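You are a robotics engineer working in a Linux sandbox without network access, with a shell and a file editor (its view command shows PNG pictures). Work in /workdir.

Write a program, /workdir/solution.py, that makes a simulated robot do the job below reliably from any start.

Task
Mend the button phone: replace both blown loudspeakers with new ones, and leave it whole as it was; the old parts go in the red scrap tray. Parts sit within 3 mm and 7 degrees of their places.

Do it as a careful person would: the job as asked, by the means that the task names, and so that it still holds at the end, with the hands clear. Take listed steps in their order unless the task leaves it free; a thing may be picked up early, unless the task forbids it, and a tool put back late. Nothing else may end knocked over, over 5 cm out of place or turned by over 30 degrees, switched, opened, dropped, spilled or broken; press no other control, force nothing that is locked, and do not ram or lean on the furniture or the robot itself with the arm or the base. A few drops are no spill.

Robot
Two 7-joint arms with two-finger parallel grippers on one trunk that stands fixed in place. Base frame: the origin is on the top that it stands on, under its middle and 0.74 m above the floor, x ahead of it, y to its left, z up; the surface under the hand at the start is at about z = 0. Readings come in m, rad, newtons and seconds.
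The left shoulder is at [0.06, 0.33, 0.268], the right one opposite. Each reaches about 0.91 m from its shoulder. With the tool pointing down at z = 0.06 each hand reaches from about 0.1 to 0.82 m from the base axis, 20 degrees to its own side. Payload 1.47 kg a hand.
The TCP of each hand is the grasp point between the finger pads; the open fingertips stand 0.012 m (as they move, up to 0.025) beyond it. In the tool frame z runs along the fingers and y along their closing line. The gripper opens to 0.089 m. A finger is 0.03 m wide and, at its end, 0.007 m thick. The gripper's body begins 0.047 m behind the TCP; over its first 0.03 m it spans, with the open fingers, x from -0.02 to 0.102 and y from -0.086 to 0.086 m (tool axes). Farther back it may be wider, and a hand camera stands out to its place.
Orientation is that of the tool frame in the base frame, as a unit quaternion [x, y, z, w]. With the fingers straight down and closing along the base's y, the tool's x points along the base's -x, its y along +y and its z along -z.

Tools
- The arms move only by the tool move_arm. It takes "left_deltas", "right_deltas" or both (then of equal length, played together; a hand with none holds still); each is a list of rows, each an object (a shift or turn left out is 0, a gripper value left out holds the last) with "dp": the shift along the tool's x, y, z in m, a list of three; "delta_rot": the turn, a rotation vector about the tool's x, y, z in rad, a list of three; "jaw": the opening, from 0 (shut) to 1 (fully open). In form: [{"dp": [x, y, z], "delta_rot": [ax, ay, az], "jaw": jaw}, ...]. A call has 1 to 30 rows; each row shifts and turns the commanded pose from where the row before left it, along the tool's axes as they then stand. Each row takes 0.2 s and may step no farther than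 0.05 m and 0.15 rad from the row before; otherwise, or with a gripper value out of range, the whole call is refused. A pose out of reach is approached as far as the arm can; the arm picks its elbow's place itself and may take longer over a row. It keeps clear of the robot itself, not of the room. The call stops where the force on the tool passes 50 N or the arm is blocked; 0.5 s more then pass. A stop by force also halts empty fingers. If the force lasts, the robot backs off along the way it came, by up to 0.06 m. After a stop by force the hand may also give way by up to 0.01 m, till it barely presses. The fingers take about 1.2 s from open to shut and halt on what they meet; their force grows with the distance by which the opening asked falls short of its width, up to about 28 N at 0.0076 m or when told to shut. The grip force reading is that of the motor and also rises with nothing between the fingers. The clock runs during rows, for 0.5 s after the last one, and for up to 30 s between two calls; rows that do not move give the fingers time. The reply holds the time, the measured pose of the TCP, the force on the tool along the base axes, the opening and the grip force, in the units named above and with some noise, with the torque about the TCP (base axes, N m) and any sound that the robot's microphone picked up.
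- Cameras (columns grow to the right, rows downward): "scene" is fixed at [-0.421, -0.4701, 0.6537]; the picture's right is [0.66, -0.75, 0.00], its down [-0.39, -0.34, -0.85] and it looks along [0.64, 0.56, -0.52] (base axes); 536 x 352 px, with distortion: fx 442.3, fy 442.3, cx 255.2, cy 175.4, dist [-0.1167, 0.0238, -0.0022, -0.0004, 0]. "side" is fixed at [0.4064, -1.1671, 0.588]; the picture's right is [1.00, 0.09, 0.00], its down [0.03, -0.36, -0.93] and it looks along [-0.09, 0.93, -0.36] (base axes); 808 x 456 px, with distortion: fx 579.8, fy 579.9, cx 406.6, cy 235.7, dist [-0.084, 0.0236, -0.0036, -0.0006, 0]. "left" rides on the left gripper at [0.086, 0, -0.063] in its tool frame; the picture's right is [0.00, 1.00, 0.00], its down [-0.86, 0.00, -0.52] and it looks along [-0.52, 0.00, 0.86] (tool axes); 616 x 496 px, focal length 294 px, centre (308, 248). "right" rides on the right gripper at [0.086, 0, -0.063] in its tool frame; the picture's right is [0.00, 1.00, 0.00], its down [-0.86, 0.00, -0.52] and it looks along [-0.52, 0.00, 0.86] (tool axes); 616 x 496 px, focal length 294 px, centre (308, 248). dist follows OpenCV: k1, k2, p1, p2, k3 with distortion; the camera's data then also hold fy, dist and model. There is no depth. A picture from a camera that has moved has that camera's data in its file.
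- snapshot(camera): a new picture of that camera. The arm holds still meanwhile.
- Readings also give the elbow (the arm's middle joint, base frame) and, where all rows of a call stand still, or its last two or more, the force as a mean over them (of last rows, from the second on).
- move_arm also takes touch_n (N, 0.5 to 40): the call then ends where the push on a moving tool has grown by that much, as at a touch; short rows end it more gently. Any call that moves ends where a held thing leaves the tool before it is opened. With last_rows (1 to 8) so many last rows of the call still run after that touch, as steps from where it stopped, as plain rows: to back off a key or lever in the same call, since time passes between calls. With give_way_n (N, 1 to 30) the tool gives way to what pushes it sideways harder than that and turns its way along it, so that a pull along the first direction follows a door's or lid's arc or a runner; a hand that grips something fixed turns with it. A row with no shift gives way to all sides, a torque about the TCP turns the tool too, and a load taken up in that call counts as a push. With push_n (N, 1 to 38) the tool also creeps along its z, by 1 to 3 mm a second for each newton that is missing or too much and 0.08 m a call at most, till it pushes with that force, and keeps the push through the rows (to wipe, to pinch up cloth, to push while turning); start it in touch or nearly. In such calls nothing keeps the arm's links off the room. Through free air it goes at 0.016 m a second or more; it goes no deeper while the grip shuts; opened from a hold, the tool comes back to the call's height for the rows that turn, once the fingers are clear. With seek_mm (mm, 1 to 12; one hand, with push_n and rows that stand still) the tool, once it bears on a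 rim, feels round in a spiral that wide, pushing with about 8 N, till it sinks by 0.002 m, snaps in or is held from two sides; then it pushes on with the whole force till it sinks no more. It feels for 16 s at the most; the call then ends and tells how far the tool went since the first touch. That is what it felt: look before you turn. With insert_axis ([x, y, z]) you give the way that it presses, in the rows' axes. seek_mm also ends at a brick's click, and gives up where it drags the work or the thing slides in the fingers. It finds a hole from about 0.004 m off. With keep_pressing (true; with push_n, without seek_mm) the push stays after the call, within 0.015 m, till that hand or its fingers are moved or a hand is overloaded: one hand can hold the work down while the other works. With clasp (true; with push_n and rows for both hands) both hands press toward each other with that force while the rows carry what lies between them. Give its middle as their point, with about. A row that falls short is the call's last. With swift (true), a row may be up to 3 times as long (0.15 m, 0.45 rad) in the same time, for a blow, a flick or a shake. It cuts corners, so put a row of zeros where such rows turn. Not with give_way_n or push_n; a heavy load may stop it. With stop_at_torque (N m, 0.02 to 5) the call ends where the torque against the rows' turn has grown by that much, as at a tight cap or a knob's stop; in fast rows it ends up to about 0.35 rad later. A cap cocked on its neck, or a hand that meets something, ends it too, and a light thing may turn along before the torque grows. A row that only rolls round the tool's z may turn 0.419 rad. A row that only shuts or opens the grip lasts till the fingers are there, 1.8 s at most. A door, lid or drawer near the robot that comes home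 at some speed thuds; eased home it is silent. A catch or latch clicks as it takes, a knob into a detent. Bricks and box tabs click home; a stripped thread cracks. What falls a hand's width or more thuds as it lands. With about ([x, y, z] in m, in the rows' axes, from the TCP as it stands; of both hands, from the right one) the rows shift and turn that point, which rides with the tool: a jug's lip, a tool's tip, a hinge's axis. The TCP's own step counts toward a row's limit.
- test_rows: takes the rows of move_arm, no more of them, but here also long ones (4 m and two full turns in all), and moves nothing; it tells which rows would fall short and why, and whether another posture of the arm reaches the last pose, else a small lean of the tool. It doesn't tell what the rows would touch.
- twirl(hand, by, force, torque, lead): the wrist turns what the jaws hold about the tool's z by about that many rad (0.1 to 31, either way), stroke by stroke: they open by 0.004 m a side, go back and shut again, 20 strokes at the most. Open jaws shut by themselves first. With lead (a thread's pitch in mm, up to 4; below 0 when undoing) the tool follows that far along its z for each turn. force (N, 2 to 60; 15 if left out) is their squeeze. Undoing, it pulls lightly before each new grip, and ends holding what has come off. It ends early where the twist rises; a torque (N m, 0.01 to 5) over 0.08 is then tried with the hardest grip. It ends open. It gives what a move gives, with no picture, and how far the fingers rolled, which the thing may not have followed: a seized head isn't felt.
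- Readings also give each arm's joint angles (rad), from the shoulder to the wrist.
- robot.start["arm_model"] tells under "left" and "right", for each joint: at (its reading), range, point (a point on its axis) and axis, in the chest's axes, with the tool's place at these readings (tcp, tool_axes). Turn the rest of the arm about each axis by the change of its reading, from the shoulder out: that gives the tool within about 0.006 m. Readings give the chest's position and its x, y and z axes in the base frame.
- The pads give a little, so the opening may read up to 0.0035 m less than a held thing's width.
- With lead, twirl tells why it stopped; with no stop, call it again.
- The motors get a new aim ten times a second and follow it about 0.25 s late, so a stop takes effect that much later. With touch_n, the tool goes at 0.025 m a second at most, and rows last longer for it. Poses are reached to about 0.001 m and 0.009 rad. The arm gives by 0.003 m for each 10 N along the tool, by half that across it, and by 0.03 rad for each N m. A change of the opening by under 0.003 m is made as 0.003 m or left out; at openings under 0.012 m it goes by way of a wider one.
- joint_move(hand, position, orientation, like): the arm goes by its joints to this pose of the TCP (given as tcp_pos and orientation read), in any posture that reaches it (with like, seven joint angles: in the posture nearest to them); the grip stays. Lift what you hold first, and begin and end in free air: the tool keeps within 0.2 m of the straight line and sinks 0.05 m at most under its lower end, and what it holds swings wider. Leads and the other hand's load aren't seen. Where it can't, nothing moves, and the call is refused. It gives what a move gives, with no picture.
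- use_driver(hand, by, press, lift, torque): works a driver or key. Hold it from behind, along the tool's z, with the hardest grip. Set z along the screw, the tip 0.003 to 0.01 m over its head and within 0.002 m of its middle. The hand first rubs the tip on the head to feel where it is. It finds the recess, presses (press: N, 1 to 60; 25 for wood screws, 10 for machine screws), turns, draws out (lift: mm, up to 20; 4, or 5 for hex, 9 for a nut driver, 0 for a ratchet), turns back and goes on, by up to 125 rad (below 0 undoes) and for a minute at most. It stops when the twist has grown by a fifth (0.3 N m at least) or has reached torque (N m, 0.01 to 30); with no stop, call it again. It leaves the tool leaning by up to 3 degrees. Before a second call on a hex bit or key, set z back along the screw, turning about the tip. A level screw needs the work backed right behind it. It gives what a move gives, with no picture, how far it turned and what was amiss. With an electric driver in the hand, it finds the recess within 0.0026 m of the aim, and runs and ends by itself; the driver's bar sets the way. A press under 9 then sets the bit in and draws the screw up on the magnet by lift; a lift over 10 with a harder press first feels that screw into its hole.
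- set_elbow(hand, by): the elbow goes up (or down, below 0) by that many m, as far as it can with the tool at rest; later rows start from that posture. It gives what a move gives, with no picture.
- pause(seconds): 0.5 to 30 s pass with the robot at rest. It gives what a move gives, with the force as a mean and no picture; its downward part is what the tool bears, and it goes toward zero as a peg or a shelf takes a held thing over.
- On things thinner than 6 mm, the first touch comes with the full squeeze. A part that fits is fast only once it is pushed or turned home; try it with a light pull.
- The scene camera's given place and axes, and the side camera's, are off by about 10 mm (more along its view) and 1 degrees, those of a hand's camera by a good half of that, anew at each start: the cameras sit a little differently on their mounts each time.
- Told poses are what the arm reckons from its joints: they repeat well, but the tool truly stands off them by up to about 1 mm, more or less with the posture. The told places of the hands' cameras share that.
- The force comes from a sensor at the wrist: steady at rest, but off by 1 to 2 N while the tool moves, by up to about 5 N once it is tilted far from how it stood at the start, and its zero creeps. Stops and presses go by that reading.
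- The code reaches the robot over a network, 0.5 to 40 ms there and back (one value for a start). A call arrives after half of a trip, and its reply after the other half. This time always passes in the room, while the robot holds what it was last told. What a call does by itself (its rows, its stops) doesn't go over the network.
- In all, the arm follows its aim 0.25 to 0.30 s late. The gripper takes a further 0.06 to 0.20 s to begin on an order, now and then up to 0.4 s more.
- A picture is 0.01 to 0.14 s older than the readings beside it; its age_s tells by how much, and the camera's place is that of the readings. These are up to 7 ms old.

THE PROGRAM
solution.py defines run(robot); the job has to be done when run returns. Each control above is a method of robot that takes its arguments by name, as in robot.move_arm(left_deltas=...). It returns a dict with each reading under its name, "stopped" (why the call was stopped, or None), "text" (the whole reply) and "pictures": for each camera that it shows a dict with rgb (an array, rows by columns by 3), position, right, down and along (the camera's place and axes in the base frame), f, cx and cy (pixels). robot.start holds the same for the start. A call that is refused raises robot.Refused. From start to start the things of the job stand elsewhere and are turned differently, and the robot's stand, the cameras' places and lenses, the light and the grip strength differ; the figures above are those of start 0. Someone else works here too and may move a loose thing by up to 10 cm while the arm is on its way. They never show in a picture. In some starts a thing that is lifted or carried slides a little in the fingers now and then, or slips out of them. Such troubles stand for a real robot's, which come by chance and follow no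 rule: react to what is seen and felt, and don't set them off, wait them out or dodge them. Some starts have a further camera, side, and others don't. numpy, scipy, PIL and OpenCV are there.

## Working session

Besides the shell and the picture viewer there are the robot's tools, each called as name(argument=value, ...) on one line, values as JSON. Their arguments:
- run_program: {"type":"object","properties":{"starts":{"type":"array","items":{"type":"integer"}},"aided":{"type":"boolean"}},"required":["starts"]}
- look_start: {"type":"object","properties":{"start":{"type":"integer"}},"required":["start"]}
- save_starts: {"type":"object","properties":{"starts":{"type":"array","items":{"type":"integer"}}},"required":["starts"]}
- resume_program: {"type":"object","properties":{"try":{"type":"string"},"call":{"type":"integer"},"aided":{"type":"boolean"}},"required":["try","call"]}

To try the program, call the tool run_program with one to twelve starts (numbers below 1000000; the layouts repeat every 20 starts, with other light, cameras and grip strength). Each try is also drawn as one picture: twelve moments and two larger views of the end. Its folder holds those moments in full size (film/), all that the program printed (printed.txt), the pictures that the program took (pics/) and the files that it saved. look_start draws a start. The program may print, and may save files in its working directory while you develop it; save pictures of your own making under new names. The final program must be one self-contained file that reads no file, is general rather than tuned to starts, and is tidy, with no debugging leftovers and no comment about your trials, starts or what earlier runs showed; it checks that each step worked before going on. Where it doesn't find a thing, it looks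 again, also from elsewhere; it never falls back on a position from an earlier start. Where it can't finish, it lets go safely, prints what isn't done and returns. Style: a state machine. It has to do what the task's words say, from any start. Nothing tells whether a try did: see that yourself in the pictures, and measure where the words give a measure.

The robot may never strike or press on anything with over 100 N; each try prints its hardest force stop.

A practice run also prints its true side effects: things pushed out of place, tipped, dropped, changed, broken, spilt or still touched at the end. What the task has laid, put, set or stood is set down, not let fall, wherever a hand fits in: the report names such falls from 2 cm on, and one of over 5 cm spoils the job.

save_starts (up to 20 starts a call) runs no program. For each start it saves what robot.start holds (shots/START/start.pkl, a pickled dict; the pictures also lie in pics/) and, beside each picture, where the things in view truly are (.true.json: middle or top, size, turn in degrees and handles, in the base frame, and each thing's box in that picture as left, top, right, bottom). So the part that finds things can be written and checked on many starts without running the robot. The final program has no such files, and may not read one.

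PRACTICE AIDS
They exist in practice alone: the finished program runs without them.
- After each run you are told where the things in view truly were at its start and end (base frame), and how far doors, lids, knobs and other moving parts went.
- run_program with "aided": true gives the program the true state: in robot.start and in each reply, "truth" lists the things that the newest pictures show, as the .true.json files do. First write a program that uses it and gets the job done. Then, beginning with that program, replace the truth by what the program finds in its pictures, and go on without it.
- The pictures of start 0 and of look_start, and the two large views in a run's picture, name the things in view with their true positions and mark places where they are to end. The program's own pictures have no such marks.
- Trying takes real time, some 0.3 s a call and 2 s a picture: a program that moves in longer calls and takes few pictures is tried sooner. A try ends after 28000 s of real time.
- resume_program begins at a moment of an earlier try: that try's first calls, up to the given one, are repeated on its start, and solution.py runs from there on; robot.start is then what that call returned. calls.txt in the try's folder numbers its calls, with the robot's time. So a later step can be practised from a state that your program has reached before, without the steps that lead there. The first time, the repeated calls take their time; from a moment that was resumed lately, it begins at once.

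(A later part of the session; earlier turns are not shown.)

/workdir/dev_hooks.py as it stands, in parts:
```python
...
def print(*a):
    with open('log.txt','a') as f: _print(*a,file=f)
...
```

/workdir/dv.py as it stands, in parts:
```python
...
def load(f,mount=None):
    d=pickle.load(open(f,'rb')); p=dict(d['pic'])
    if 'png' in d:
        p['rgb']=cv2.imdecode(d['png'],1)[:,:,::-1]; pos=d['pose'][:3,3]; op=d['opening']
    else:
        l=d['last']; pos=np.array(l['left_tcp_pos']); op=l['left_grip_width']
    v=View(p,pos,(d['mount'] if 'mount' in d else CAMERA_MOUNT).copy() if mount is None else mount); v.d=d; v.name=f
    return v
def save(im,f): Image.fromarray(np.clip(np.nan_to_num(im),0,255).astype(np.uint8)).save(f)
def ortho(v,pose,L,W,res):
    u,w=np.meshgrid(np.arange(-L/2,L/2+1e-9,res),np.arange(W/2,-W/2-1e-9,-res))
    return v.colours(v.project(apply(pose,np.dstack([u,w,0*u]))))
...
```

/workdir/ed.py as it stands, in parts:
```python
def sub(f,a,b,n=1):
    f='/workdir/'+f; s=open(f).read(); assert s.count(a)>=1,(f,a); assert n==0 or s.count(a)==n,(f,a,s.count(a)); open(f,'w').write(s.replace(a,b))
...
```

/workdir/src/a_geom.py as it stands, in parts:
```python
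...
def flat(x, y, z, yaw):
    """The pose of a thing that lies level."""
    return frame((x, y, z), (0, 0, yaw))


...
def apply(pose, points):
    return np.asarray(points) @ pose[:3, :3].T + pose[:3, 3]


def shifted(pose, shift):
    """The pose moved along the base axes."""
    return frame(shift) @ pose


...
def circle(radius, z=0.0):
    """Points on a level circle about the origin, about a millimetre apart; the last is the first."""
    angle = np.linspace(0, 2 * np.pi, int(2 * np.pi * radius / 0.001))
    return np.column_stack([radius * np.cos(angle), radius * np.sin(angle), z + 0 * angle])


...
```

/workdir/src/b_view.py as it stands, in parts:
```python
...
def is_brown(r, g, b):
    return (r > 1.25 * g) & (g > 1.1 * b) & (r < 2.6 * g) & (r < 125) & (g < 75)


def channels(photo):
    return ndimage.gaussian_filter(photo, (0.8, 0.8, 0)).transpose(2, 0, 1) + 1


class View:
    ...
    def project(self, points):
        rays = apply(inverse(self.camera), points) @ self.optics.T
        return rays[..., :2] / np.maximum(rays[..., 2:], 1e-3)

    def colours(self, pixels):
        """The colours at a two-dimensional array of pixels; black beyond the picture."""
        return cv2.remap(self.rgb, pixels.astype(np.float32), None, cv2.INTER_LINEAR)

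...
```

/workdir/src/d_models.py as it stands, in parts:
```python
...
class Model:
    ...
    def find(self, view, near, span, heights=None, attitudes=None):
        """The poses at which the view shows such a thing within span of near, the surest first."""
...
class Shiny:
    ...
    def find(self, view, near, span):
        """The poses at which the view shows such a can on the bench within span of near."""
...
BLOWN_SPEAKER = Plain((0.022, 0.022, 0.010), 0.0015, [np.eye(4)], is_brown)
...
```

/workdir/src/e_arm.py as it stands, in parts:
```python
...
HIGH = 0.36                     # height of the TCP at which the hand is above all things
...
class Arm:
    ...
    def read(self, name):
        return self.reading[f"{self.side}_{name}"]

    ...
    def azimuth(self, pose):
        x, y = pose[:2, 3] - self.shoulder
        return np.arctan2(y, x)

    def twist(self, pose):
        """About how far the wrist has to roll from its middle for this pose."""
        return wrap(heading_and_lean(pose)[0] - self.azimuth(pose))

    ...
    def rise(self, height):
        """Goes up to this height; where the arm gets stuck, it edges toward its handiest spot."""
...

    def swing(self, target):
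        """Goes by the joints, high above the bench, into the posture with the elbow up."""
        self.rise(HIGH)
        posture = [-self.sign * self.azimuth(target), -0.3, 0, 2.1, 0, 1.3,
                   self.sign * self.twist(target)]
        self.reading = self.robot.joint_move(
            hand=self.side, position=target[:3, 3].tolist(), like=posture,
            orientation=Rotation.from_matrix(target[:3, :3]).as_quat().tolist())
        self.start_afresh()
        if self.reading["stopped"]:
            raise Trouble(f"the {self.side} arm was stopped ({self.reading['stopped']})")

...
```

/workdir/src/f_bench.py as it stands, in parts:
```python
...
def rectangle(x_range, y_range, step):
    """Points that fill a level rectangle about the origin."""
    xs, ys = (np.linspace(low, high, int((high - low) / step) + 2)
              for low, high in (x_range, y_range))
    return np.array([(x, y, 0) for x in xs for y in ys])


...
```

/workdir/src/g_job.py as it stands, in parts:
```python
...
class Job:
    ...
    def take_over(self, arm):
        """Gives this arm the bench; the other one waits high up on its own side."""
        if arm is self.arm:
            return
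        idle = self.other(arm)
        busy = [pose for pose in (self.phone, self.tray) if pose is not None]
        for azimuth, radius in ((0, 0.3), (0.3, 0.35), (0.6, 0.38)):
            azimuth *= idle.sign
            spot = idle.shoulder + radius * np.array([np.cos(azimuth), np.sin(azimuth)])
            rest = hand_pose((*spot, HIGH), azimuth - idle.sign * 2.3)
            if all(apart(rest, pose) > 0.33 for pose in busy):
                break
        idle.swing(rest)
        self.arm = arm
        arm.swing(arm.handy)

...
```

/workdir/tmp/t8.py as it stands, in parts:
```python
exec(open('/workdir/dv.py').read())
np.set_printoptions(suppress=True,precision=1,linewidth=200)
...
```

```bash
cd /workdir; cat src/d_models.py src/f_bench.py; cat ed.py mk.sh
```

```text
# ---------------------------------------------------------------- what the things look like

GREEN, GREY, RED, BLACK = (82, 105, 55), (160, 155, 148), (190, 55, 45), (50, 48, 44)
CREAM, PRINT, DIM = (215, 200, 175), (175, 162, 140), (90, 100, 105)


@dataclass
class Mark:
    """A patch of one colour; with a ground colour, its outline is an edge to be fitted."""
    outline: np.ndarray     # closed and anticlockwise
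    colour: tuple
    ground: tuple = None


def disc(x, radius, colour, ground=None, z=0.0):
    return Mark(circle(radius, z) + (x, 0, 0), colour, ground)


def box(x, y, length, width, colour, ground=None, z=0.0):
    corners = [np.array([x + i * length / 2, y + j * width / 2, z])
               for i, j in ((1, 1), (-1, 1), (-1, -1), (1, -1), (1, 1))]
    sides = [np.linspace(a, b, int(np.linalg.norm(b - a) / 0.001), endpoint=False)
             for a, b in zip(corners, corners[1:])]
    return Mark(np.vstack(sides + corners[:1]), colour, ground)


def yaws(step, end=360):
    return [flat(0, 0, 0, yaw) for yaw in np.radians(np.arange(0, end, step))]


class Model:
    """A kind of thing, and how to find it in a view."""
    least_likeness = 0.4

    def __init__(self, size, grain, attitudes):
        self.length, self.width, self.height = self.size = size
        self.round = self.length == self.width
        self.grain, self.attitudes = grain, attitudes

    def middle(self, pose):
        return apply(pose, (0, 0, -self.height / 2))

    def top_view(self, view, centre, axes, half):
        return view.rectified(centre, axes, half)

    def search(self, view, centre, span, attitudes):
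        """Rough poses within span of centre, the most alike first."""
        margin = (np.array([self.length, self.width]) / 2 / self.grain).astype(int) + 8
        found = []
        for attitude in attitudes:
            axes = attitude[:3, :2].T * (1, 1, 0) * self.grain
            half = margin + int(span / np.linalg.norm(axes, axis=1).min())
            likeness = self.likeness(self.top_view(view, centre, axes, half))
            peaks = likeness >= np.maximum(cv2.dilate(likeness, np.ones((9, 9))),
                                           self.least_likeness)
            for cell in np.argwhere(peaks):
                shift = (cell - np.array(likeness.shape) // 2)[::-1] @ axes
                if np.linalg.norm(shift) <= span:
                    found.append((likeness[tuple(cell)], shifted(attitude, centre + shift)))
        return found

    def find(self, view, near, span, heights=None, attitudes=None):
        """The poses at which the view shows such a thing within span of near, the surest first."""
        found = [pair for z in heights or [near[2, 3]]
                 for pair in self.search(view, np.append(near[:2, 3], z), span,
                                         attitudes or self.attitudes)]
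        rough = distinct([pose for _, pose in sorted(found, key=lambda pair: -pair[0])], 0.008)
        return list(distinct(self.confirm(view, list(islice(rough, 25))), self.width / 2))


class Marked(Model):
    """A thing that is known by the marks on its top, given in the order of painting."""

    def __init__(self, size, grain, attitudes, sureness, marks):
        super().__init__(size, grain, attitudes)
        self.sureness = sureness
        edged = [mark for mark in marks if mark.ground]
        self.starts = np.vstack([mark.outline[:-1] for mark in edged])
        self.ends = np.vstack([mark.outline[1:] for mark in edged])
        self.points = (self.starts + self.ends) / 2
        counts = [len(mark.outline) - 1 for mark in edged]
        self.inside = np.repeat([mark.colour for mark in edged], counts, axis=0)
        self.outside = np.repeat([mark.ground for mark in edged], counts, axis=0)

        half = (marks[0].outline[:, :2].max(axis=0) / grain).astype(int)
        canvas = np.full((*(8 * half[::-1] + 4), 3), marks[0].colour, np.float32)
        for mark in marks:
            corners = 4 * (mark.outline[:, :2] / grain + half) + 1.5
            cv2.fillPoly(canvas, [np.round(16 * corners).astype(np.int32)], mark.colour, shift=4)
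        canvas = cv2.resize(canvas, tuple(2 * half + 1), interpolation=cv2.INTER_AREA)
        self.pattern = cv2.GaussianBlur(canvas, (0, 0), 0.8)

    def likeness(self, photo):
        return cv2.matchTemplate(cv2.GaussianBlur(photo, (0, 0), 0.6), self.pattern,
                                 cv2.TM_CCOEFF_NORMED)

    def confirm(self, view, guesses, play=LOOSE, shown=1.0):
        """The fitted poses of those guesses that the view bears out, the surest first."""
        rated = sorted((self.rated_fit(view, guess, play) for guess in guesses),
                       key=lambda pair: -pair[0])
        return [pose for share, pose in rated if share >= shown * self.sureness]

    def rated_fit(self, view, guess, play):
        pose = fit(self, guess, view, play, (8, 4, 2, 2))
        return agreement(self, pose, view), pose


class Ringed(Marked):
    """A small disc with a dark ring around a light middle."""

    def rated_fit(self, view, guess, play):
        pose = fit(self, guess, view, play, (3, 2, 2))
        sight = view.sight(pose[:3, 3])
        # A disc looks the same at two tilts; the smaller one is taken.
        twin = pose @ frame(turn=np.pi * sight @ pose[:3, :3]) @ HALF_TURN
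        pose = fit(self, min(pose, twin, key=tilt_of), view, play, (2,))
        ring, middle = (view.brightness(pose, share * self.width) for share in (0.3, 0.07))
        plain_to_see = sight @ pose[:3, 2] > 0.3 and ring < 0.6 * middle
        return plain_to_see * agreement(self, pose, view), pose


class Plain(Model):
    """A thing that is known by its colour and size."""
    least_likeness = 0.45

    def __init__(self, size, grain, attitudes, has_colour):
        super().__init__(size, grain, attitudes)
        self.has_colour = has_colour

    def likeness(self, photo):
        """How much more of the colour there is inside the outline than around it."""
        own = self.has_colour(*channels(photo)).astype(np.float32)
        seen = np.maximum(own, photo.max(axis=2) > 45)
        inner = (np.array([self.length, self.width]) / 2 / self.grain).astype(int) * 2 + 1
        own_in, seen_in, own_all, seen_all = (
            cv2.boxFilter(mask, -1, tuple(size), normalize=False)
            for size in (inner, inner + 10) for mask in (own, seen))
        inside = own_in / np.maximum(seen_in, 0.5 * inner.prod())
        return inside - (own_all - own_in + 1) / (seen_all - seen_in + 1)

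    def confirm(self, view, guesses):
        return [pose for pose in guesses if not self.round or self.outlined(view, pose)]

    def outlined(self, view, pose):
        """Whether the disc has a sharp edge on most sides, which a shadow has not."""
        rays = circle(self.width / 2)[:, None] * np.arange(0.3, 1.75, 0.05)[:, None]
        colours = np.log(view.colours(view.project(apply(pose, rays))) + 10)
        steps = np.linalg.norm(colours[:, 4:] - colours[:, :-4], axis=2).max(axis=1)
        return (steps > 0.4).mean() > 0.75


class Walled(Plain):
    """A plain thing with high walls, which hide ground that is not under it."""

    def top_view(self, view, centre, axes, half):
        top, foot = (view.rectified(centre - z * UP, axes, half) for z in (0, self.height))
        return np.where(self.has_colour(*channels(top))[..., None], foot, top)


class Shiny:
    """A metal can on its edge or its face.  It is pale where it does not mirror the bench."""
    GRAIN, LEVEL = 0.001, 0.015     # of the plane on which pale patches are compared

    def __init__(self, radius, height):
        self.radius, self.height = radius, height
        wall = np.vstack([circle(radius, -depth)[1:]
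                          for depth in np.arange(self.GRAIN / 2, height, self.GRAIN)])
        back = np.vstack([circle(ring, -height)[1:]
                          for ring in np.arange(self.GRAIN / 2, radius, self.GRAIN)])
        self.points = np.vstack([wall, back])
        self.normals = np.vstack([wall * (1, 1, 0) / radius, 0 * back - UP])
        on_edge = frame((height / 2, 0, radius), (0, np.pi / 2, 0))
        self.attitudes = [UPSIDE_DOWN] + [yaw @ on_edge for yaw in yaws(10, 180)]

    def find(self, view, near, span):
        """The poses at which the view shows such a can on the bench within span of near."""
        centre, half = np.append(near[:2, 3], self.LEVEL), np.full(2, int(span / self.GRAIN))
        photo = view.rectified(centre, np.eye(3)[:2] * self.GRAIN, half)
        patches = ndimage.label(is_metal(*channels(photo)))[0].T
        areas, found = np.bincount(patches.ravel()), []
        for label in np.flatnonzero((areas > 90) & (areas < 500)):
            patch = patches == label
            middle = np.argwhere(patch).mean(axis=0)
            spot = centre + np.append(middle - half, 0) * self.GRAIN
            overlap, pose = max((self.match(attitude, view, spot, patch, middle)
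                                 for attitude in self.attitudes), key=lambda pair: pair[0])
            if overlap > 0.68 and amid_bench(view, pose):
                found += self.with_face(view, pose)
        return found

    def match(self, attitude, view, spot, patch, middle):
        """How well a can in this attitude explains a pale patch at a spot, and its pose then."""
        sight = view.sight(spot)
        points, normals = apply(attitude, self.points), self.normals @ attitude[:3, :3].T
        facing = normals @ sight
        pale = (facing > 0) & (2 * facing * normals[:, 2] > sight[2] - 0.1)
        areas, points = facing[pale] / sight[2], points[pale]
        seen_at = points + np.outer(self.LEVEL - points[:, 2], sight / sight[2])
        seen_middle = np.average(seen_at, axis=0, weights=areas)
        cells = middle + (seen_at - seen_middle)[:, :2] / self.GRAIN
        common = areas @ ndimage.map_coordinates(patch, cells.T, order=0)
        return common / (areas.sum() + patch.sum() - common), shifted(attitude, spot - seen_middle)

    def with_face(self, view, pose):
        """The pose with the dark face where the view has it; none if that face is on top."""
        turned = pose @ frame((0, 0, -self.height)) @ UPSIDE_DOWN
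        far, near = sorted((pose, turned), key=lambda end: end[:3, 2] @ view.sight(pose[:3, 3]))
        ring = view.brightness(near, 0.6 * self.radius)
        if pose[2, 2] < -0.5:
            return [pose] if ring > 0.75 * view.brightness(near, 0.002) else []
        return [near if ring < 0.4 * view.brightness(levelled(near), 0.03) else far]


def amid_bench(view, pose):
    """Whether the view shows bench around a loudspeaker."""
    return view.shows(is_bench, pose[:3, 3] + circle(0.024)).mean() > 0.5


SEAT = 0.049    # of a loudspeaker, from the middle of the phone
LEANING = [yaw @ frame(turn=(tilt, 0, 0)) for tilt in (0.65, 1.0) for yaw in yaws(30, 180)]

BACK_COVER = Marked((0.142, 0.058, 0.015), 0.002, yaws(6), 0.7, [
    box(0, 0, 0.138, 0.054, GREEN),
    *(disc(x, 0.01385, BLACK, GREEN, z=0.00015) for x in (-SEAT, SEAT)),
    *(box(x, 0, 0.0029, 0.0399, BLACK, GREEN) for x in np.linspace(-0.027, 0.001, 5)),
    box(0.024, 0, 0.01435, 0.0264, RED, GREEN, z=0.0002),
    disc(0.024, 0.0037, BLACK, RED, z=0.0003)])
INNER_COVER = Marked((0.134, 0.051, 0.0135), 0.002, yaws(6), 0.7, [
    box(0, 0, 0.130, 0.048, GREY),
    *(disc(x, 0.0108, BLACK, GREY) for x in (-SEAT, SEAT)),
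    *(box(SEAT, y, 0.0258, 0.0078, RED, GREY) for y in (-0.019, 0.019))])
BATTERY = Marked((0.065, 0.043, 0.011), 0.002, yaws(10), 0.65, [
    box(0, 0, 0.07, 0.048, DIM),
    box(0, 0, 0.06405, 0.04277, CREAM, DIM),
    box(-0.005, 0.005, 0.042, 0.014, PRINT),
    box(0.02655, 0, 0.00855, 0.0405, RED, CREAM, z=0.00015)])
NEW_SPEAKER = Ringed((0.022, 0.022, 0.010), 0.0013, [np.eye(4), *LEANING], 0.92, [
    disc(0, 0.011, GREY), disc(0, 0.00934, BLACK, GREY), disc(0, 0.0039, GREY, BLACK)])
TUMBLED_SPEAKER = Shiny(0.011, 0.010)
BLOWN_SPEAKER = Plain((0.022, 0.022, 0.010), 0.0015, [np.eye(4)], is_brown)
TRAY = Walled((0.13, 0.10, 0.025), 0.003, yaws(7.5, 180), is_red)
# ---------------------------------------------------------------- the bench

COLUMNS = (((0, 0), 0.05), (SHOULDER, 0.07), ((SHOULDER[0], -SHOULDER[1]), 0.07))   # of the robot
JIG = (0.25, 0.09)
JIG_PIECES = ((0.2, 0.09), (0.25, 0.03))    # its body, and the tabs by which it is bolted down
TALL = 0.28     # nothing on the bench is taller than this
APRON = 0.21    # wood farther than this from the mat might be the floor, which looks alike
HEM = 0.016     # the mat is flush with the wood, so that its edge is no obstacle


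def rectangle(x_range, y_range, step):
    """Points that fill a level rectangle about the origin."""
    xs, ys = (np.linspace(low, high, int((high - low) / step) + 2)
              for low, high in (x_range, y_range))
    return np.array([(x, y, 0) for x in xs for y in ys])


def patch_sizes(cells):
    """For each of these cells, how many others hang together with it."""
    patches = ndimage.label(cells, np.ones((3, 3)))[0]
    return np.bincount(patches.ravel())[patches] * cells


# The gripper's body, its camera and the wrist, in the tool frame.
HAND = np.vstack([rectangle((-0.03, 0.04), (-0.086, 0.086), 0.03) - 0.05 * UP,
                  rectangle((0.04, 0.11), (-0.05, 0.05), 0.03) - 0.05 * UP,
                  *(rectangle((-0.03, 0.04), (-0.05, 0.05), 0.04) - z * UP for z in (0.12, 0.2)),
                  *(rectangle((-0.08, 0.08), (-0.1, 0.1), 0.05) - z * UP for z in (0.3, 0.38))])


class Bench:
    """A map of where the bench is bare, and of how far the nearest tall thing is."""
    CELL, CORNER, SHAPE = 0.004, np.array([-0.1, -0.7]), (220, 350)

    def __init__(self, views, phone):
        spots = np.dstack(np.indices(self.SHAPE)) * self.CELL + self.CORNER
        self.points = np.dstack([spots, np.zeros(self.SHAPE)])
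        bare, mat, wood, seam, pale = (
            np.any([view.shows(test, self.points) for view in views], axis=0)
            for test in (is_bare, is_mat, is_wood, is_seam, is_pale))
        jig = within(phone, JIG, self.points)
        off_mat = self.distance_to(self.hull(mat))
        bare &= (patch_sizes(seam) < 10) & ~(wood & (off_mat < 0)) & (off_mat < APRON)
        self.bare = (bare | (abs(off_mat) < HEM)) & ~jig
        tall = ndimage.binary_opening(pale & ~mat & ~wood & ~jig, np.ones((9, 9)))
        tall = ndimage.binary_closing(tall, np.ones((15, 15)))
        for spot, radius in COLUMNS:
            tall |= np.linalg.norm(spots - spot, axis=2) < radius
        self.room = self.distance_to(tall)

    def hull(self, cells):
        """The convex hull of the largest patch of these cells."""
        sizes = patch_sizes(cells)
        corners = cv2.convexHull(np.argwhere(sizes == sizes.max())[:, ::-1].astype(np.int32))
        return cv2.fillConvexPoly(np.zeros(self.SHAPE, np.uint8), corners, 1) > 0

    def distance_to(self, cells):
        """How far each cell is from these; below 0 within their outline."""
        outside, inside = map(ndimage.distance_transform_edt, (~cells, cells))
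        return self.CELL * (outside - inside)

    def room_at(self, points):
        cells = (points[:, :2] - self.CORNER) / self.CELL
        return ndimage.map_coordinates(self.room, cells.T, order=1, mode="nearest")

    def room_for_hand(self, pose):
        points = apply(pose, HAND)
        return self.room_at(points[points[:, 2] < TALL]).min(initial=1)

    def bare_places(self, model, handle, yaw, taken):
        """The points at which a part, and the fingers beside its handle, have bare bench."""
        middle = flat(*self.points[self.SHAPE[0] // 2, self.SHAPE[1] // 2], yaw)
        footprint = within(middle, model.size, self.points, 0.025 if model.round else 0.012)
        footprint |= within(middle @ frame((handle, 0, 0)), (0, model.width), self.points, 0.025)
        blocked = (~self.bare | taken).astype(np.float32)
        return self.points[cv2.filter2D(blocked, -1, footprint.astype(np.float32)) < 0.5]
def sub(f,a,b,n=1):
    f='/workdir/'+f; s=open(f).read(); assert s.count(a)>=1,(f,a); assert n==0 or s.count(a)==n,(f,a,s.count(a)); open(f,'w').write(s.replace(a,b))
def between(f,a,b,new):
    f='/workdir/'+f; s=open(f).read(); i=s.index(a); j=s.index(b,i) if b else len(s); open(f,'w').write(s[:i]+new+s[j:])
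A,B,C,D,E,F,G=('src/'+n for n in 'a_geom.py b_view.py c_fit.py d_models.py e_arm.py f_bench.py g_job.py'.split())
#!/bin/sh
cd /workdir
python - "$@" <<'P'
import glob,sys
s='\n\n'.join(open(f).read().rstrip('\n')+'\n' for f in sorted(glob.glob('src/[a-z]_*.py')))
for extra in sys.argv[1:]: s+=open(extra).read()
open('solution.py','w').write(s); compile(s,'solution.py','exec'); print(len(s.split('\n')),'lines')
P
```

```bash
cd /workdir; cp -r src old/src_031; python - <<'EOF'
from ed import *
sub(E,'''    def swing(self, target):
        """Goes by the joints, high above the bench, into the posture with the elbow up."""
        self.rise(HIGH)
        posture = [-self.sign * self.azimuth(target), -0.3, 0, 2.1, 0, 1.3,
                   self.sign * self.twist(target)]
''','''    def swing(self, target, shoulder=None):
        """Goes by the joints, high above the bench, into the posture with the elbow up.

        The first joint points at the target, unless another angle is given for it.
        """
        self.rise(HIGH)
        bearing = -self.sign * self.azimuth(target)
        shoulder = bearing if shoulder is None else shoulder
        posture = [shoulder, -0.3, bearing - shoulder, 2.1, 0, 1.3, self.sign * self.twist(target)]
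''')
sub(G,'''        idle.swing(rest)
''','''        idle.swing(rest, shoulder=0.3)      # which turns its bulge away from the bench
''')
EOF
cat dv.py; python - <<'EOF'
import pickle,cv2,numpy as np
ims=[]
for r,n in (('031_start76',27),('031_start76',28),('031_start76',29),('031_start56',25)):
    d=pickle.load(open(f'/workdir/runs/{r}/v{n:03d}.pkl','rb')); im=cv2.imdecode(d['png'],1); ims.append(im)
cv2.imwrite('/workdir/tmp/a.png',np.vstack([np.hstack(ims[:2]),np.hstack(ims[2:])]))
EOF
```

```text
# development helpers for vision
import pickle,glob,sys,os
sys.path.insert(0,"/workdir")
_src=''.join(open(f).read()+'\n' for f in sorted(glob.glob('/workdir/src/[a-d]_*.py')))
exec(compile(_src,'vision','exec'),globals())
from PIL import Image
MODE=os.environ.get('MODE','A')
def load(f,mount=None):
    d=pickle.load(open(f,'rb')); p=dict(d['pic'])
    if 'png' in d:
        p['rgb']=cv2.imdecode(d['png'],1)[:,:,::-1]; pos=d['pose'][:3,3]; op=d['opening']
    else:
        l=d['last']; pos=np.array(l['left_tcp_pos']); op=l['left_grip_width']
    v=View(p,pos,(d['mount'] if 'mount' in d else CAMERA_MOUNT).copy() if mount is None else mount); v.d=d; v.name=f
    return v
def save(im,f): Image.fromarray(np.clip(np.nan_to_num(im),0,255).astype(np.uint8)).save(f)
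def ortho(v,pose,L,W,res):
    u,w=np.meshgrid(np.arange(-L/2,L/2+1e-9,res),np.arange(W/2,-W/2-1e-9,-res))
    return v.colours(v.project(apply(pose,np.dstack([u,w,0*u]))))
def grid(im,L,W,res,step=0.01):
    im=np.nan_to_num(im).copy()
    for u in np.arange(-int(L/2/step)*step,L/2,step):
        c=int(round((u+L/2)/res)); im[::4,c]=(255,255,0)
    for w in np.arange(-int(W/2/step)*step,W/2,step):
        r=int(round((W/2-w)/res)); im[r,::4]=(255,255,0)
    return im
```

View /workdir/tmp/a.png

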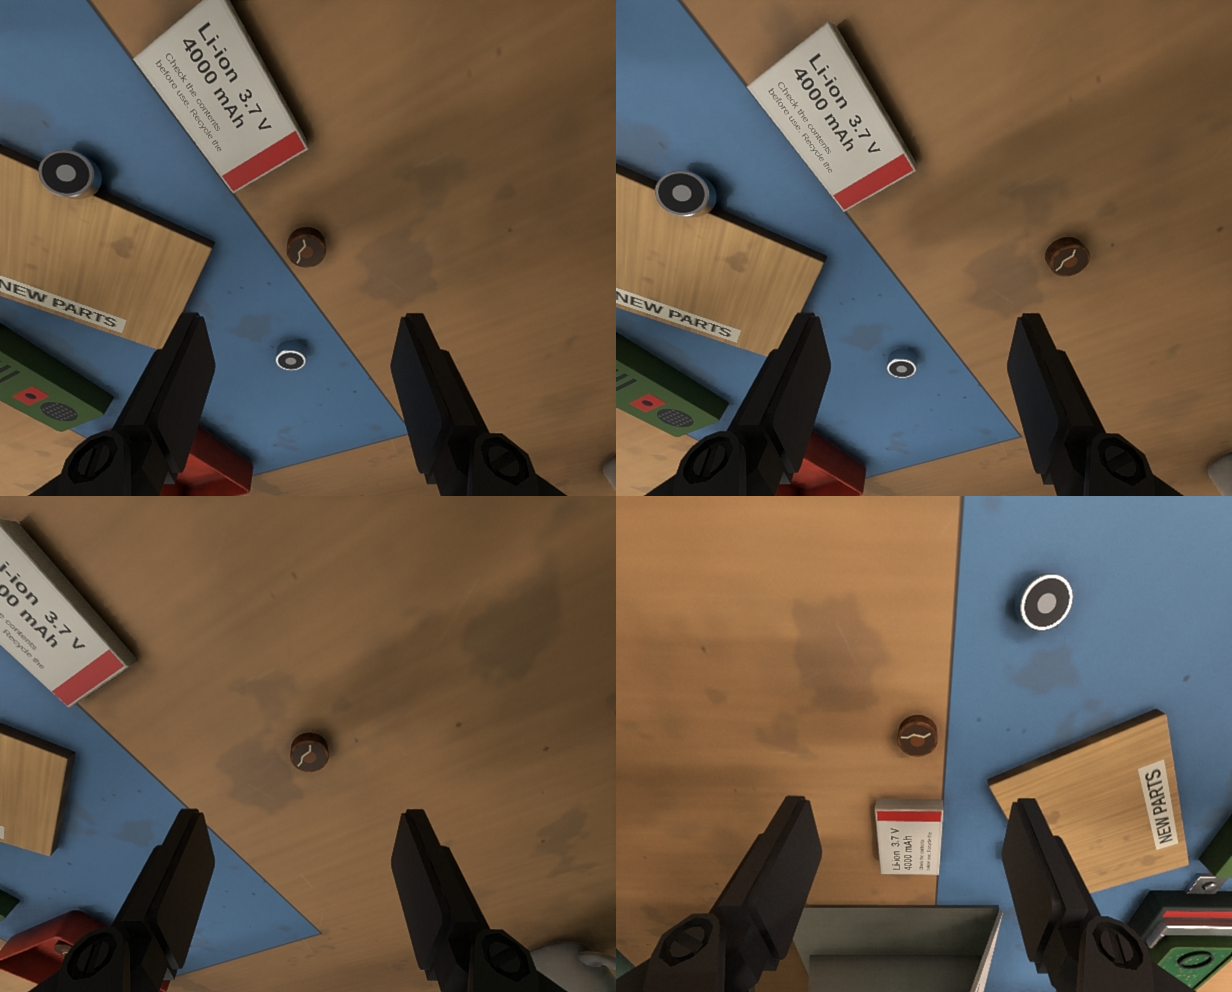

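```bash
cd /workdir; cat > tmp/b1.py <<'EOF'
import glob,pickle,numpy as np
out=[]
for f in sorted(glob.glob('/workdir/runs/0[23]*/v*.pkl')):
    try: d=pickle.load(open(f,'rb'))
    except Exception: continue
    if d.get('part')!='blown loudspeaker' or d.get('in_hand') is not None or not d.get('truth'): continue
    tray=[t for t in d['truth'] if 'tray' in t['name']]
    for t in d['truth']:
        if 'blown' in t['name'] and 'centre' in t:
            c=np.array(t['centre'])
            if np.linalg.norm(c[:2]-d['pose'][:2,3])<0.1 and abs(c[2]-0.009)>0.0012 and abs(c[2]-0.033)>0.0005 and d['pose'][2,3]<0.15:
                out.append((f,c,t['tilt']))
pickle.dump(out,open('/workdir/tmp/blown.pkl','wb')); print(len(out))
EOF
time python tmp/b1.py; cat > tmp/b2.py <<'EOF'
exec(open('/workdir/dv.py').read())
exec(open('/workdir/src/f_bench.py').read().replace('COLUMNS =','COLUMNS = 0 #'))
np.set_printoptions(suppress=True,precision=1,linewidth=200)
def sharpened(self,view,pose,ri=0.85,ro=1.25,cap=0.7):
    shifts=rectangle((-0.01,0.01),(-0.01,0.01),0.001)
    inner,outer=(np.log(view.colours(view.project(apply(pose,shifts[:,None]+share*circle(self.width/2,-self.height/2/share))))+10) for share in (ri,ro))
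    steps=np.minimum(np.linalg.norm(outer-inner,axis=2),cap)
    return shifted(pose,shifts[steps.mean(axis=1).argmax()])
E=[]
for f,c,tilt in pickle.load(open('/workdir/tmp/blown.pkl','rb')):
    v=load(f); near=flat(c[0]+0.01,c[1]-0.01,c[2]+0.005,0)
    ps=[p for p in BLOWN_SPEAKER.find(v,near,0.05) if np.linalg.norm(p[:2,3]-c[:2])<0.02]
    if not ps: print(f[14:],c,tilt,'none'); continue
    e=[(ps[0][:2,3]-c[:2])*1e3]+[(sharpened(BLOWN_SPEAKER,v,ps[0],*k)[:2,3]-c[:2])*1e3 for k in ((0.85,1.25,0.7),(0.9,1.2,1.0),(0.85,1.15,2),(0.8,1.3,2))]
    E.append([np.linalg.norm(x) for x in e]); print(f[14:],c*1e3,tilt,np.array(E[-1]))
print(np.mean(E,0),np.max(E,0))
EOF
python tmp/b2.py | tail -70
```

```text
51
023_start10/v018.pkl [139. -83.   5.] 0 [6.  5.6 3.8 4.7 2.4]
023_start10/v019.pkl [142. -81.   5.] 0 [4.7 4.5 3.6 2.8 3.3]
023_start12/v018.pkl [277. 387.   5.] 0 [2.2 0.6 2.3 2.3 2.5]
023_start12/v019.pkl [276. 388.   5.] 0 [2.2 1.4 3.3 3.6 2.5]
023_start9/v018.pkl [275. -85.  11.] 90 [2.7 0.4 0.5 1.  0.9]
023_start9/v019.pkl [275. -85.  11.] 90 [2.5 0.8 2.  0.8 0.8]
023_start9/v020.pkl [284. -81.  11.] 90 [2.5 2.7 0.8 1.2 0.1]
023_start9/v022.pkl [ 278. -207.   15.] 90 [4.5 0.5 0.5 0.8 1.5]
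023_start9/v025.pkl [ 0.3 -0.2  0. ] 90 none
025_start14/v020.pkl [274. 296.   5.] 0 [2.5 1.2 2.7 2.7 3. ]
025_start15/v020.pkl [281. -38.   5.] 0 [3.2 1.2 1.2 1.7 3.3]
025_start17/v020.pkl [277. 447.  11.] 90 [2.2 1.6 1.6 0.7 0.6]
025_start17/v022.pkl [ 281. -209.   15.] 90 [2.7 1.7 2.3 1.9 2.1]
025_start17/v025.pkl [ 281. -209.   15.] 90 [4.  3.7 4.  4.  2.8]
028_start36/v026.pkl [405.  -3.   5.] 0 [8.9 1.2 1.7 2.5 3.4]
028_start36/v027.pkl [408. -62.   5.] 0 [6.  2.6 1.3 3.1 4.1]
028_start46/v018.pkl [ 276. -140.    5.] 0 [2.2 6.2 6.2 6.2 6.2]
028_start46/v019.pkl [ 276. -140.    5.] 0 [2.7 2.3 3.7 3.7 4.7]
030_start41/v018.pkl [ 273. -104.   13.] 0 [4.  5.  6.1 2.8 4.5]
030_start41/v019.pkl [ 273. -104.   13.] 0 [2.7 3.1 2.8 2.8 3. ]
030_start56/v028.pkl [409. -83.   5.] 0 [7.4 5.  4.1 1.4 2.1]
030_start56/v029.pkl [ 280. -151.    5.] 0 [3.2 1.5 0.6 1.9 2.1]
030_start76/v027.pkl [272. 392.   5.] 0 [0.7 2.7 1.3 3.  1. ]
031_start56/v024.pkl [ 281. -148.    5.] 0 [3.2 2.3 3.3 2.5 1.9]
031_start56/v025.pkl [407. -85.   5.] 0 [4.1 0.8 1.9 3.5 3.6]
031_start56/v029.pkl [461. -87.   5.] 0 [5.3 5.1 4.6 2.  2.6]
031_start56/v030.pkl [480. -28.   5.] 0 [4.1 0.8 1.9 3.5 3.6]
031_start56/v031.pkl [  89. -105.    5.] 0 [2.2 3.3 2.7 2.5 2.5]
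031_start56/v032.pkl [532. -30.   5.] 0 [4.7 1.3 0.7 3.5 3.7]
031_start56/v033.pkl [532. -30.   5.] 0 [4.1 0.8 3.5 3.5 4.5]
031_start56/v034.pkl [-0.1 -0.1  0. ] 0 none
031_start76/v027.pkl [ 0.4 -0.1  0. ] 0 none
031_start76/v028.pkl [ 487. -120.    5.] 0 [5.1 3.1 4.1 3.6 3.6]
031_start76/v029.pkl [ 487. -120.    5.] 0 [10.7  2.6  2.6  2.6  3.2]
031_start76/v030.pkl [ 277. -154.    5.] 0 [3.2 1.7 3.1 2.8 3.3]
031_start76/v031.pkl [484.  22.   5.] 0 [8.9 4.  2.5 2.5 2.3]
031_start76/v032.pkl [484. -37.   5.] 0 [5.1 1.3 2.4 1.6 4.4]
031_start76/v033.pkl [ -43. -129.    5.] 0 [0.7 3.4 2.8 2.1 2.7]
031_start76/v034.pkl [459. -82.   5.] 0 [5.  1.5 3.  2.8 3.8]
031_start76/v035.pkl [ 293. -194.    5.] 0 [2.2 1.4 3.5 1.6 2.1]
031_start76/v036.pkl [ 0.4 -0.1  0. ] 0 none
031_start76/v044.pkl [ 0.4 -0.1  0. ] 0 none
031_start96/v027.pkl [407. -56.   5.] 0 [6.5 4.5 3.1 3.  3.7]
031_start96/v028.pkl [ 276. -156.    5.] 0 [2.5 0.8 2.9 2.9 3. ]
031_start96/v029.pkl [440. -13.   5.] 0 [7.1 3.3 3.  2.8 3.7]
031_start96/v030.pkl [460. -70.   5.] 0 [2.1 0.4 0.4 2.  2.9]
031_start96/v031.pkl [492. -18.   5.] 0 [4.7 2.4 1.6 2.7 3.6]
031_start96/v032.pkl [492. -18.   5.] 0 [5.9 3.5 2.9 3.8 3.2]
031_start96/v033.pkl [ 432. -113.    5.] 0 [7.1 1.7 0.5 3.7 3.7]
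031_start96/v034.pkl [ -45. -125.    5.] 0 [1.1 3.1 2.4 2.4 3.1]
031_start96/v035.pkl [ 484. -109.    5.] 0 [6.  1.1 1.8 3.1 3.3]
[4.2 2.4 2.6 2.7 2.9] [10.7  6.2  6.2  6.2  6.2]
real	0m3.770s
user	0m0.503s
sys	0m0.380s
```

```bash
cd /workdir; cat > tmp/b3.py <<'EOF'
exec(open('/workdir/dv.py').read())
np.set_printoptions(suppress=True,precision=2,linewidth=200)
ims=[];last=None
for f,c,tilt in pickle.load(open('/workdir/tmp/blown.pkl','rb')):
    v=load(f); p=flat(c[0],c[1],c[2]+0.003,0)
    im=ortho(v,p,0.08,0.08,0.0008); m=is_brown(*channels(im))
    ims.append(np.vstack([im,np.where(m[...,None],255,im*0.5)]))
    if f[:26]!=last:
        i=np.median(v.colours(v.project(apply(p,circle(0.007))[None]))[0],0); o=np.median(v.colours(v.project(apply(p,circle(0.025))[None]))[0],0)
        print(f[14:],i.round(),(i[0]/i[1]).round(2),(i[1]/i[2]).round(2),'|',o.round(),(o[0]/o[1]).round(2),(o[1]/o[2]).round(2))
    last=f[:26]
ims=ims[:48]
save(np.vstack([np.hstack(ims[i:i+12]) for i in range(0,48,12)]),'/workdir/tmp/a.png')
EOF
python tmp/b3.py
```

```text
023_start10/v018.pkl [55. 38. 25.] 1.43 1.5 | [155. 112.  70.] 1.38 1.6
023_start12/v018.pkl [45. 34. 26.] 1.33 1.3 | [ 52.  77. 104.] 0.68 0.74
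023_start9/v018.pkl [55. 36. 21.] 1.5 1.71 | [50. 70. 87.] 0.71 0.8
025_start14/v020.pkl [71. 55. 42.] 1.29 1.31 | [ 78. 107. 127.] 0.72 0.84
025_start15/v020.pkl [47. 33. 23.] 1.42 1.44 | [64. 83. 98.] 0.77 0.85
025_start17/v020.pkl [75. 46. 32.] 1.62 1.47 | [ 92. 123. 152.] 0.75 0.81
028_start36/v026.pkl [71. 58. 49.] 1.22 1.19 | [116.  99.  70.] 1.17 1.41
028_start46/v018.pkl [61. 34. 24.] 1.78 1.45 | [56. 74. 95.] 0.76 0.78
030_start41/v018.pkl [69. 45. 31.] 1.54 1.43 | [167. 121.  76.] 1.38 1.59
030_start56/v028.pkl [72. 53. 42.] 1.34 1.28 | [135. 104.  77.] 1.29 1.36
030_start76/v027.pkl [57. 41. 30.] 1.38 1.39 | [ 65.  90. 114.] 0.72 0.79
031_start56/v024.pkl [72. 53. 41.] 1.35 1.29 | [ 83. 105. 127.] 0.79 0.83
031_start76/v027.pkl [50. 38. 31.] 1.3 1.26 | [103.  88.  66.] 1.17 1.34
031_start96/v027.pkl [74. 56. 45.] 1.31 1.26 | [146. 108.  76.] 1.35 1.42
```

View /workdir/tmp/a.png

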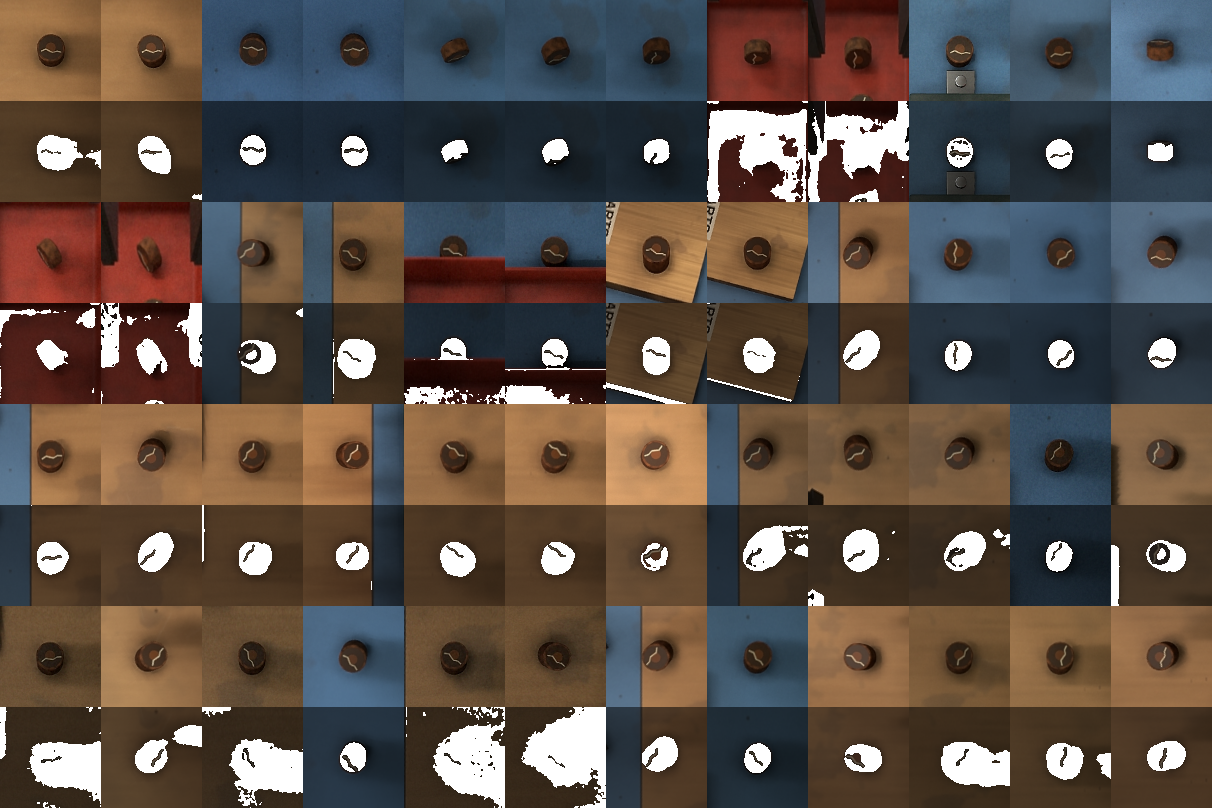

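```bash
cd /workdir; grep -n "is_brown" src/*; cat > tmp/b2.py <<'EOF'
exec(open('/workdir/dv.py').read())
exec(open('/workdir/src/f_bench.py').read().replace('COLUMNS =','COLUMNS = 0 #'))
np.set_printoptions(suppress=True,precision=1,linewidth=200)
def sharpened(self,view,pose,ri=0.85,ro=1.25,cap=0.7):
    shifts=rectangle((-0.008,0.008),(-0.008,0.008),0.001)
    inner,outer=(np.log(view.colours(view.project(apply(pose,shifts[:,None]+circle(self.width/2,-self.height/2)*(share,share,1))))+10) for share in (ri,ro))
    steps=np.minimum(np.linalg.norm(outer-inner,axis=2),cap)
    return shifted(pose,shifts[steps.mean(axis=1).argmax()])
def mk(k,rg,top):
    def is_brown(r,g,b):
        brown=(r>rg*g)&(g>1.1*b)&(r<2.2*g)
        around=ndimage.grey_closing(np.where(brown,g,255),(21,21))
        return brown&(g<np.minimum(k*around,top))
    return is_brown
data=[(load(f),c,tilt) for f,c,tilt in pickle.load(open('/workdir/tmp/blown.pkl','rb'))]
for name,fn in [('old',is_brown)]+[(str(a),mk(*a)) for a in ((0.65,1.2,75),(0.75,1.2,75),(0.7,1.15,80),(0.8,1.15,80),(0.75,1.1,80))]:
    BLOWN_SPEAKER.has_colour=fn; E=[]; miss=[]; false=0
    for v,c,tilt in data:
        near=flat(c[0]+0.01,c[1]-0.01,c[2]+0.005,0)
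        al=BLOWN_SPEAKER.find(v,near,0.13)
        tr=[np.array(t['centre'][:2]) for t in v.d['truth'] if 'blown' in t['name'] and 'centre' in t]
        false+=sum(all(np.linalg.norm(p[:2,3]-t)>0.025 for t in tr) for p in al)
        ps=[p for p in al if np.linalg.norm(p[:2,3]-c[:2])<0.02]
        if not ps: miss.append(v.name[14:]); continue
        E.append([np.linalg.norm(p[:2,3]-c[:2])*1e3 for p in (ps[0],sharpened(BLOWN_SPEAKER,v,ps[0]))])
    print(name,np.mean(E,0),np.max(E,0),'false',false,'miss',miss)
EOF
python tmp/b2.py | tail -70
```

```text
src/b_view.py:50:def is_brown(r, g, b):
src/d_models.py:240:BLOWN_SPEAKER = Plain((0.022, 0.022, 0.010), 0.0015, [np.eye(4)], is_brown)
old [4.2 2.2] [10.7  7. ] false 68 miss ['023_start9/v025.pkl', '031_start56/v034.pkl', '031_start76/v027.pkl', '031_start76/v036.pkl', '031_start76/v044.pkl']
(0.65, 1.2, 75) [3.8 2.3] [8.9 7. ] false 81 miss ['031_start56/v034.pkl']
(0.75, 1.2, 75) [4.  2.3] [8.9 7. ] false 82 miss ['031_start56/v034.pkl']
(0.7, 1.15, 80) [3.9 2.3] [8.9 7. ] false 92 miss []
(0.8, 1.15, 80) [4.3 2.2] [8.9 7. ] false 94 miss []
(0.75, 1.1, 80) [4.1 2.3] [8.9 7. ] false 100 miss []
```

```bash
cd /workdir; cat > tmp/b4.py <<'EOF'
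exec(open('/workdir/tmp/b2.py').read().split("for name,fn in")[0])
BLOWN_SPEAKER.has_colour=mk(0.7,1.15,80); ims=[]
for v,c,tilt in data:
    near=flat(c[0]+0.01,c[1]-0.01,c[2]+0.005,0)
    al=BLOWN_SPEAKER.find(v,near,0.13)
    tr=[np.array(t['centre'][:2]) for t in v.d['truth'] if 'blown' in t['name'] and 'centre' in t]
    for p in al:
        if all(np.linalg.norm(p[:2,3]-t)>0.025 for t in tr): ims.append(ortho(v,p,0.08,0.08,0.0008))
ims+=[ims[0]*0]*(-len(ims)%12)
save(np.vstack([np.hstack(ims[i:i+12]) for i in range(0,len(ims),12)]),'/workdir/tmp/a.png')
EOF
python tmp/b4.py
```

```text
(no output)
```

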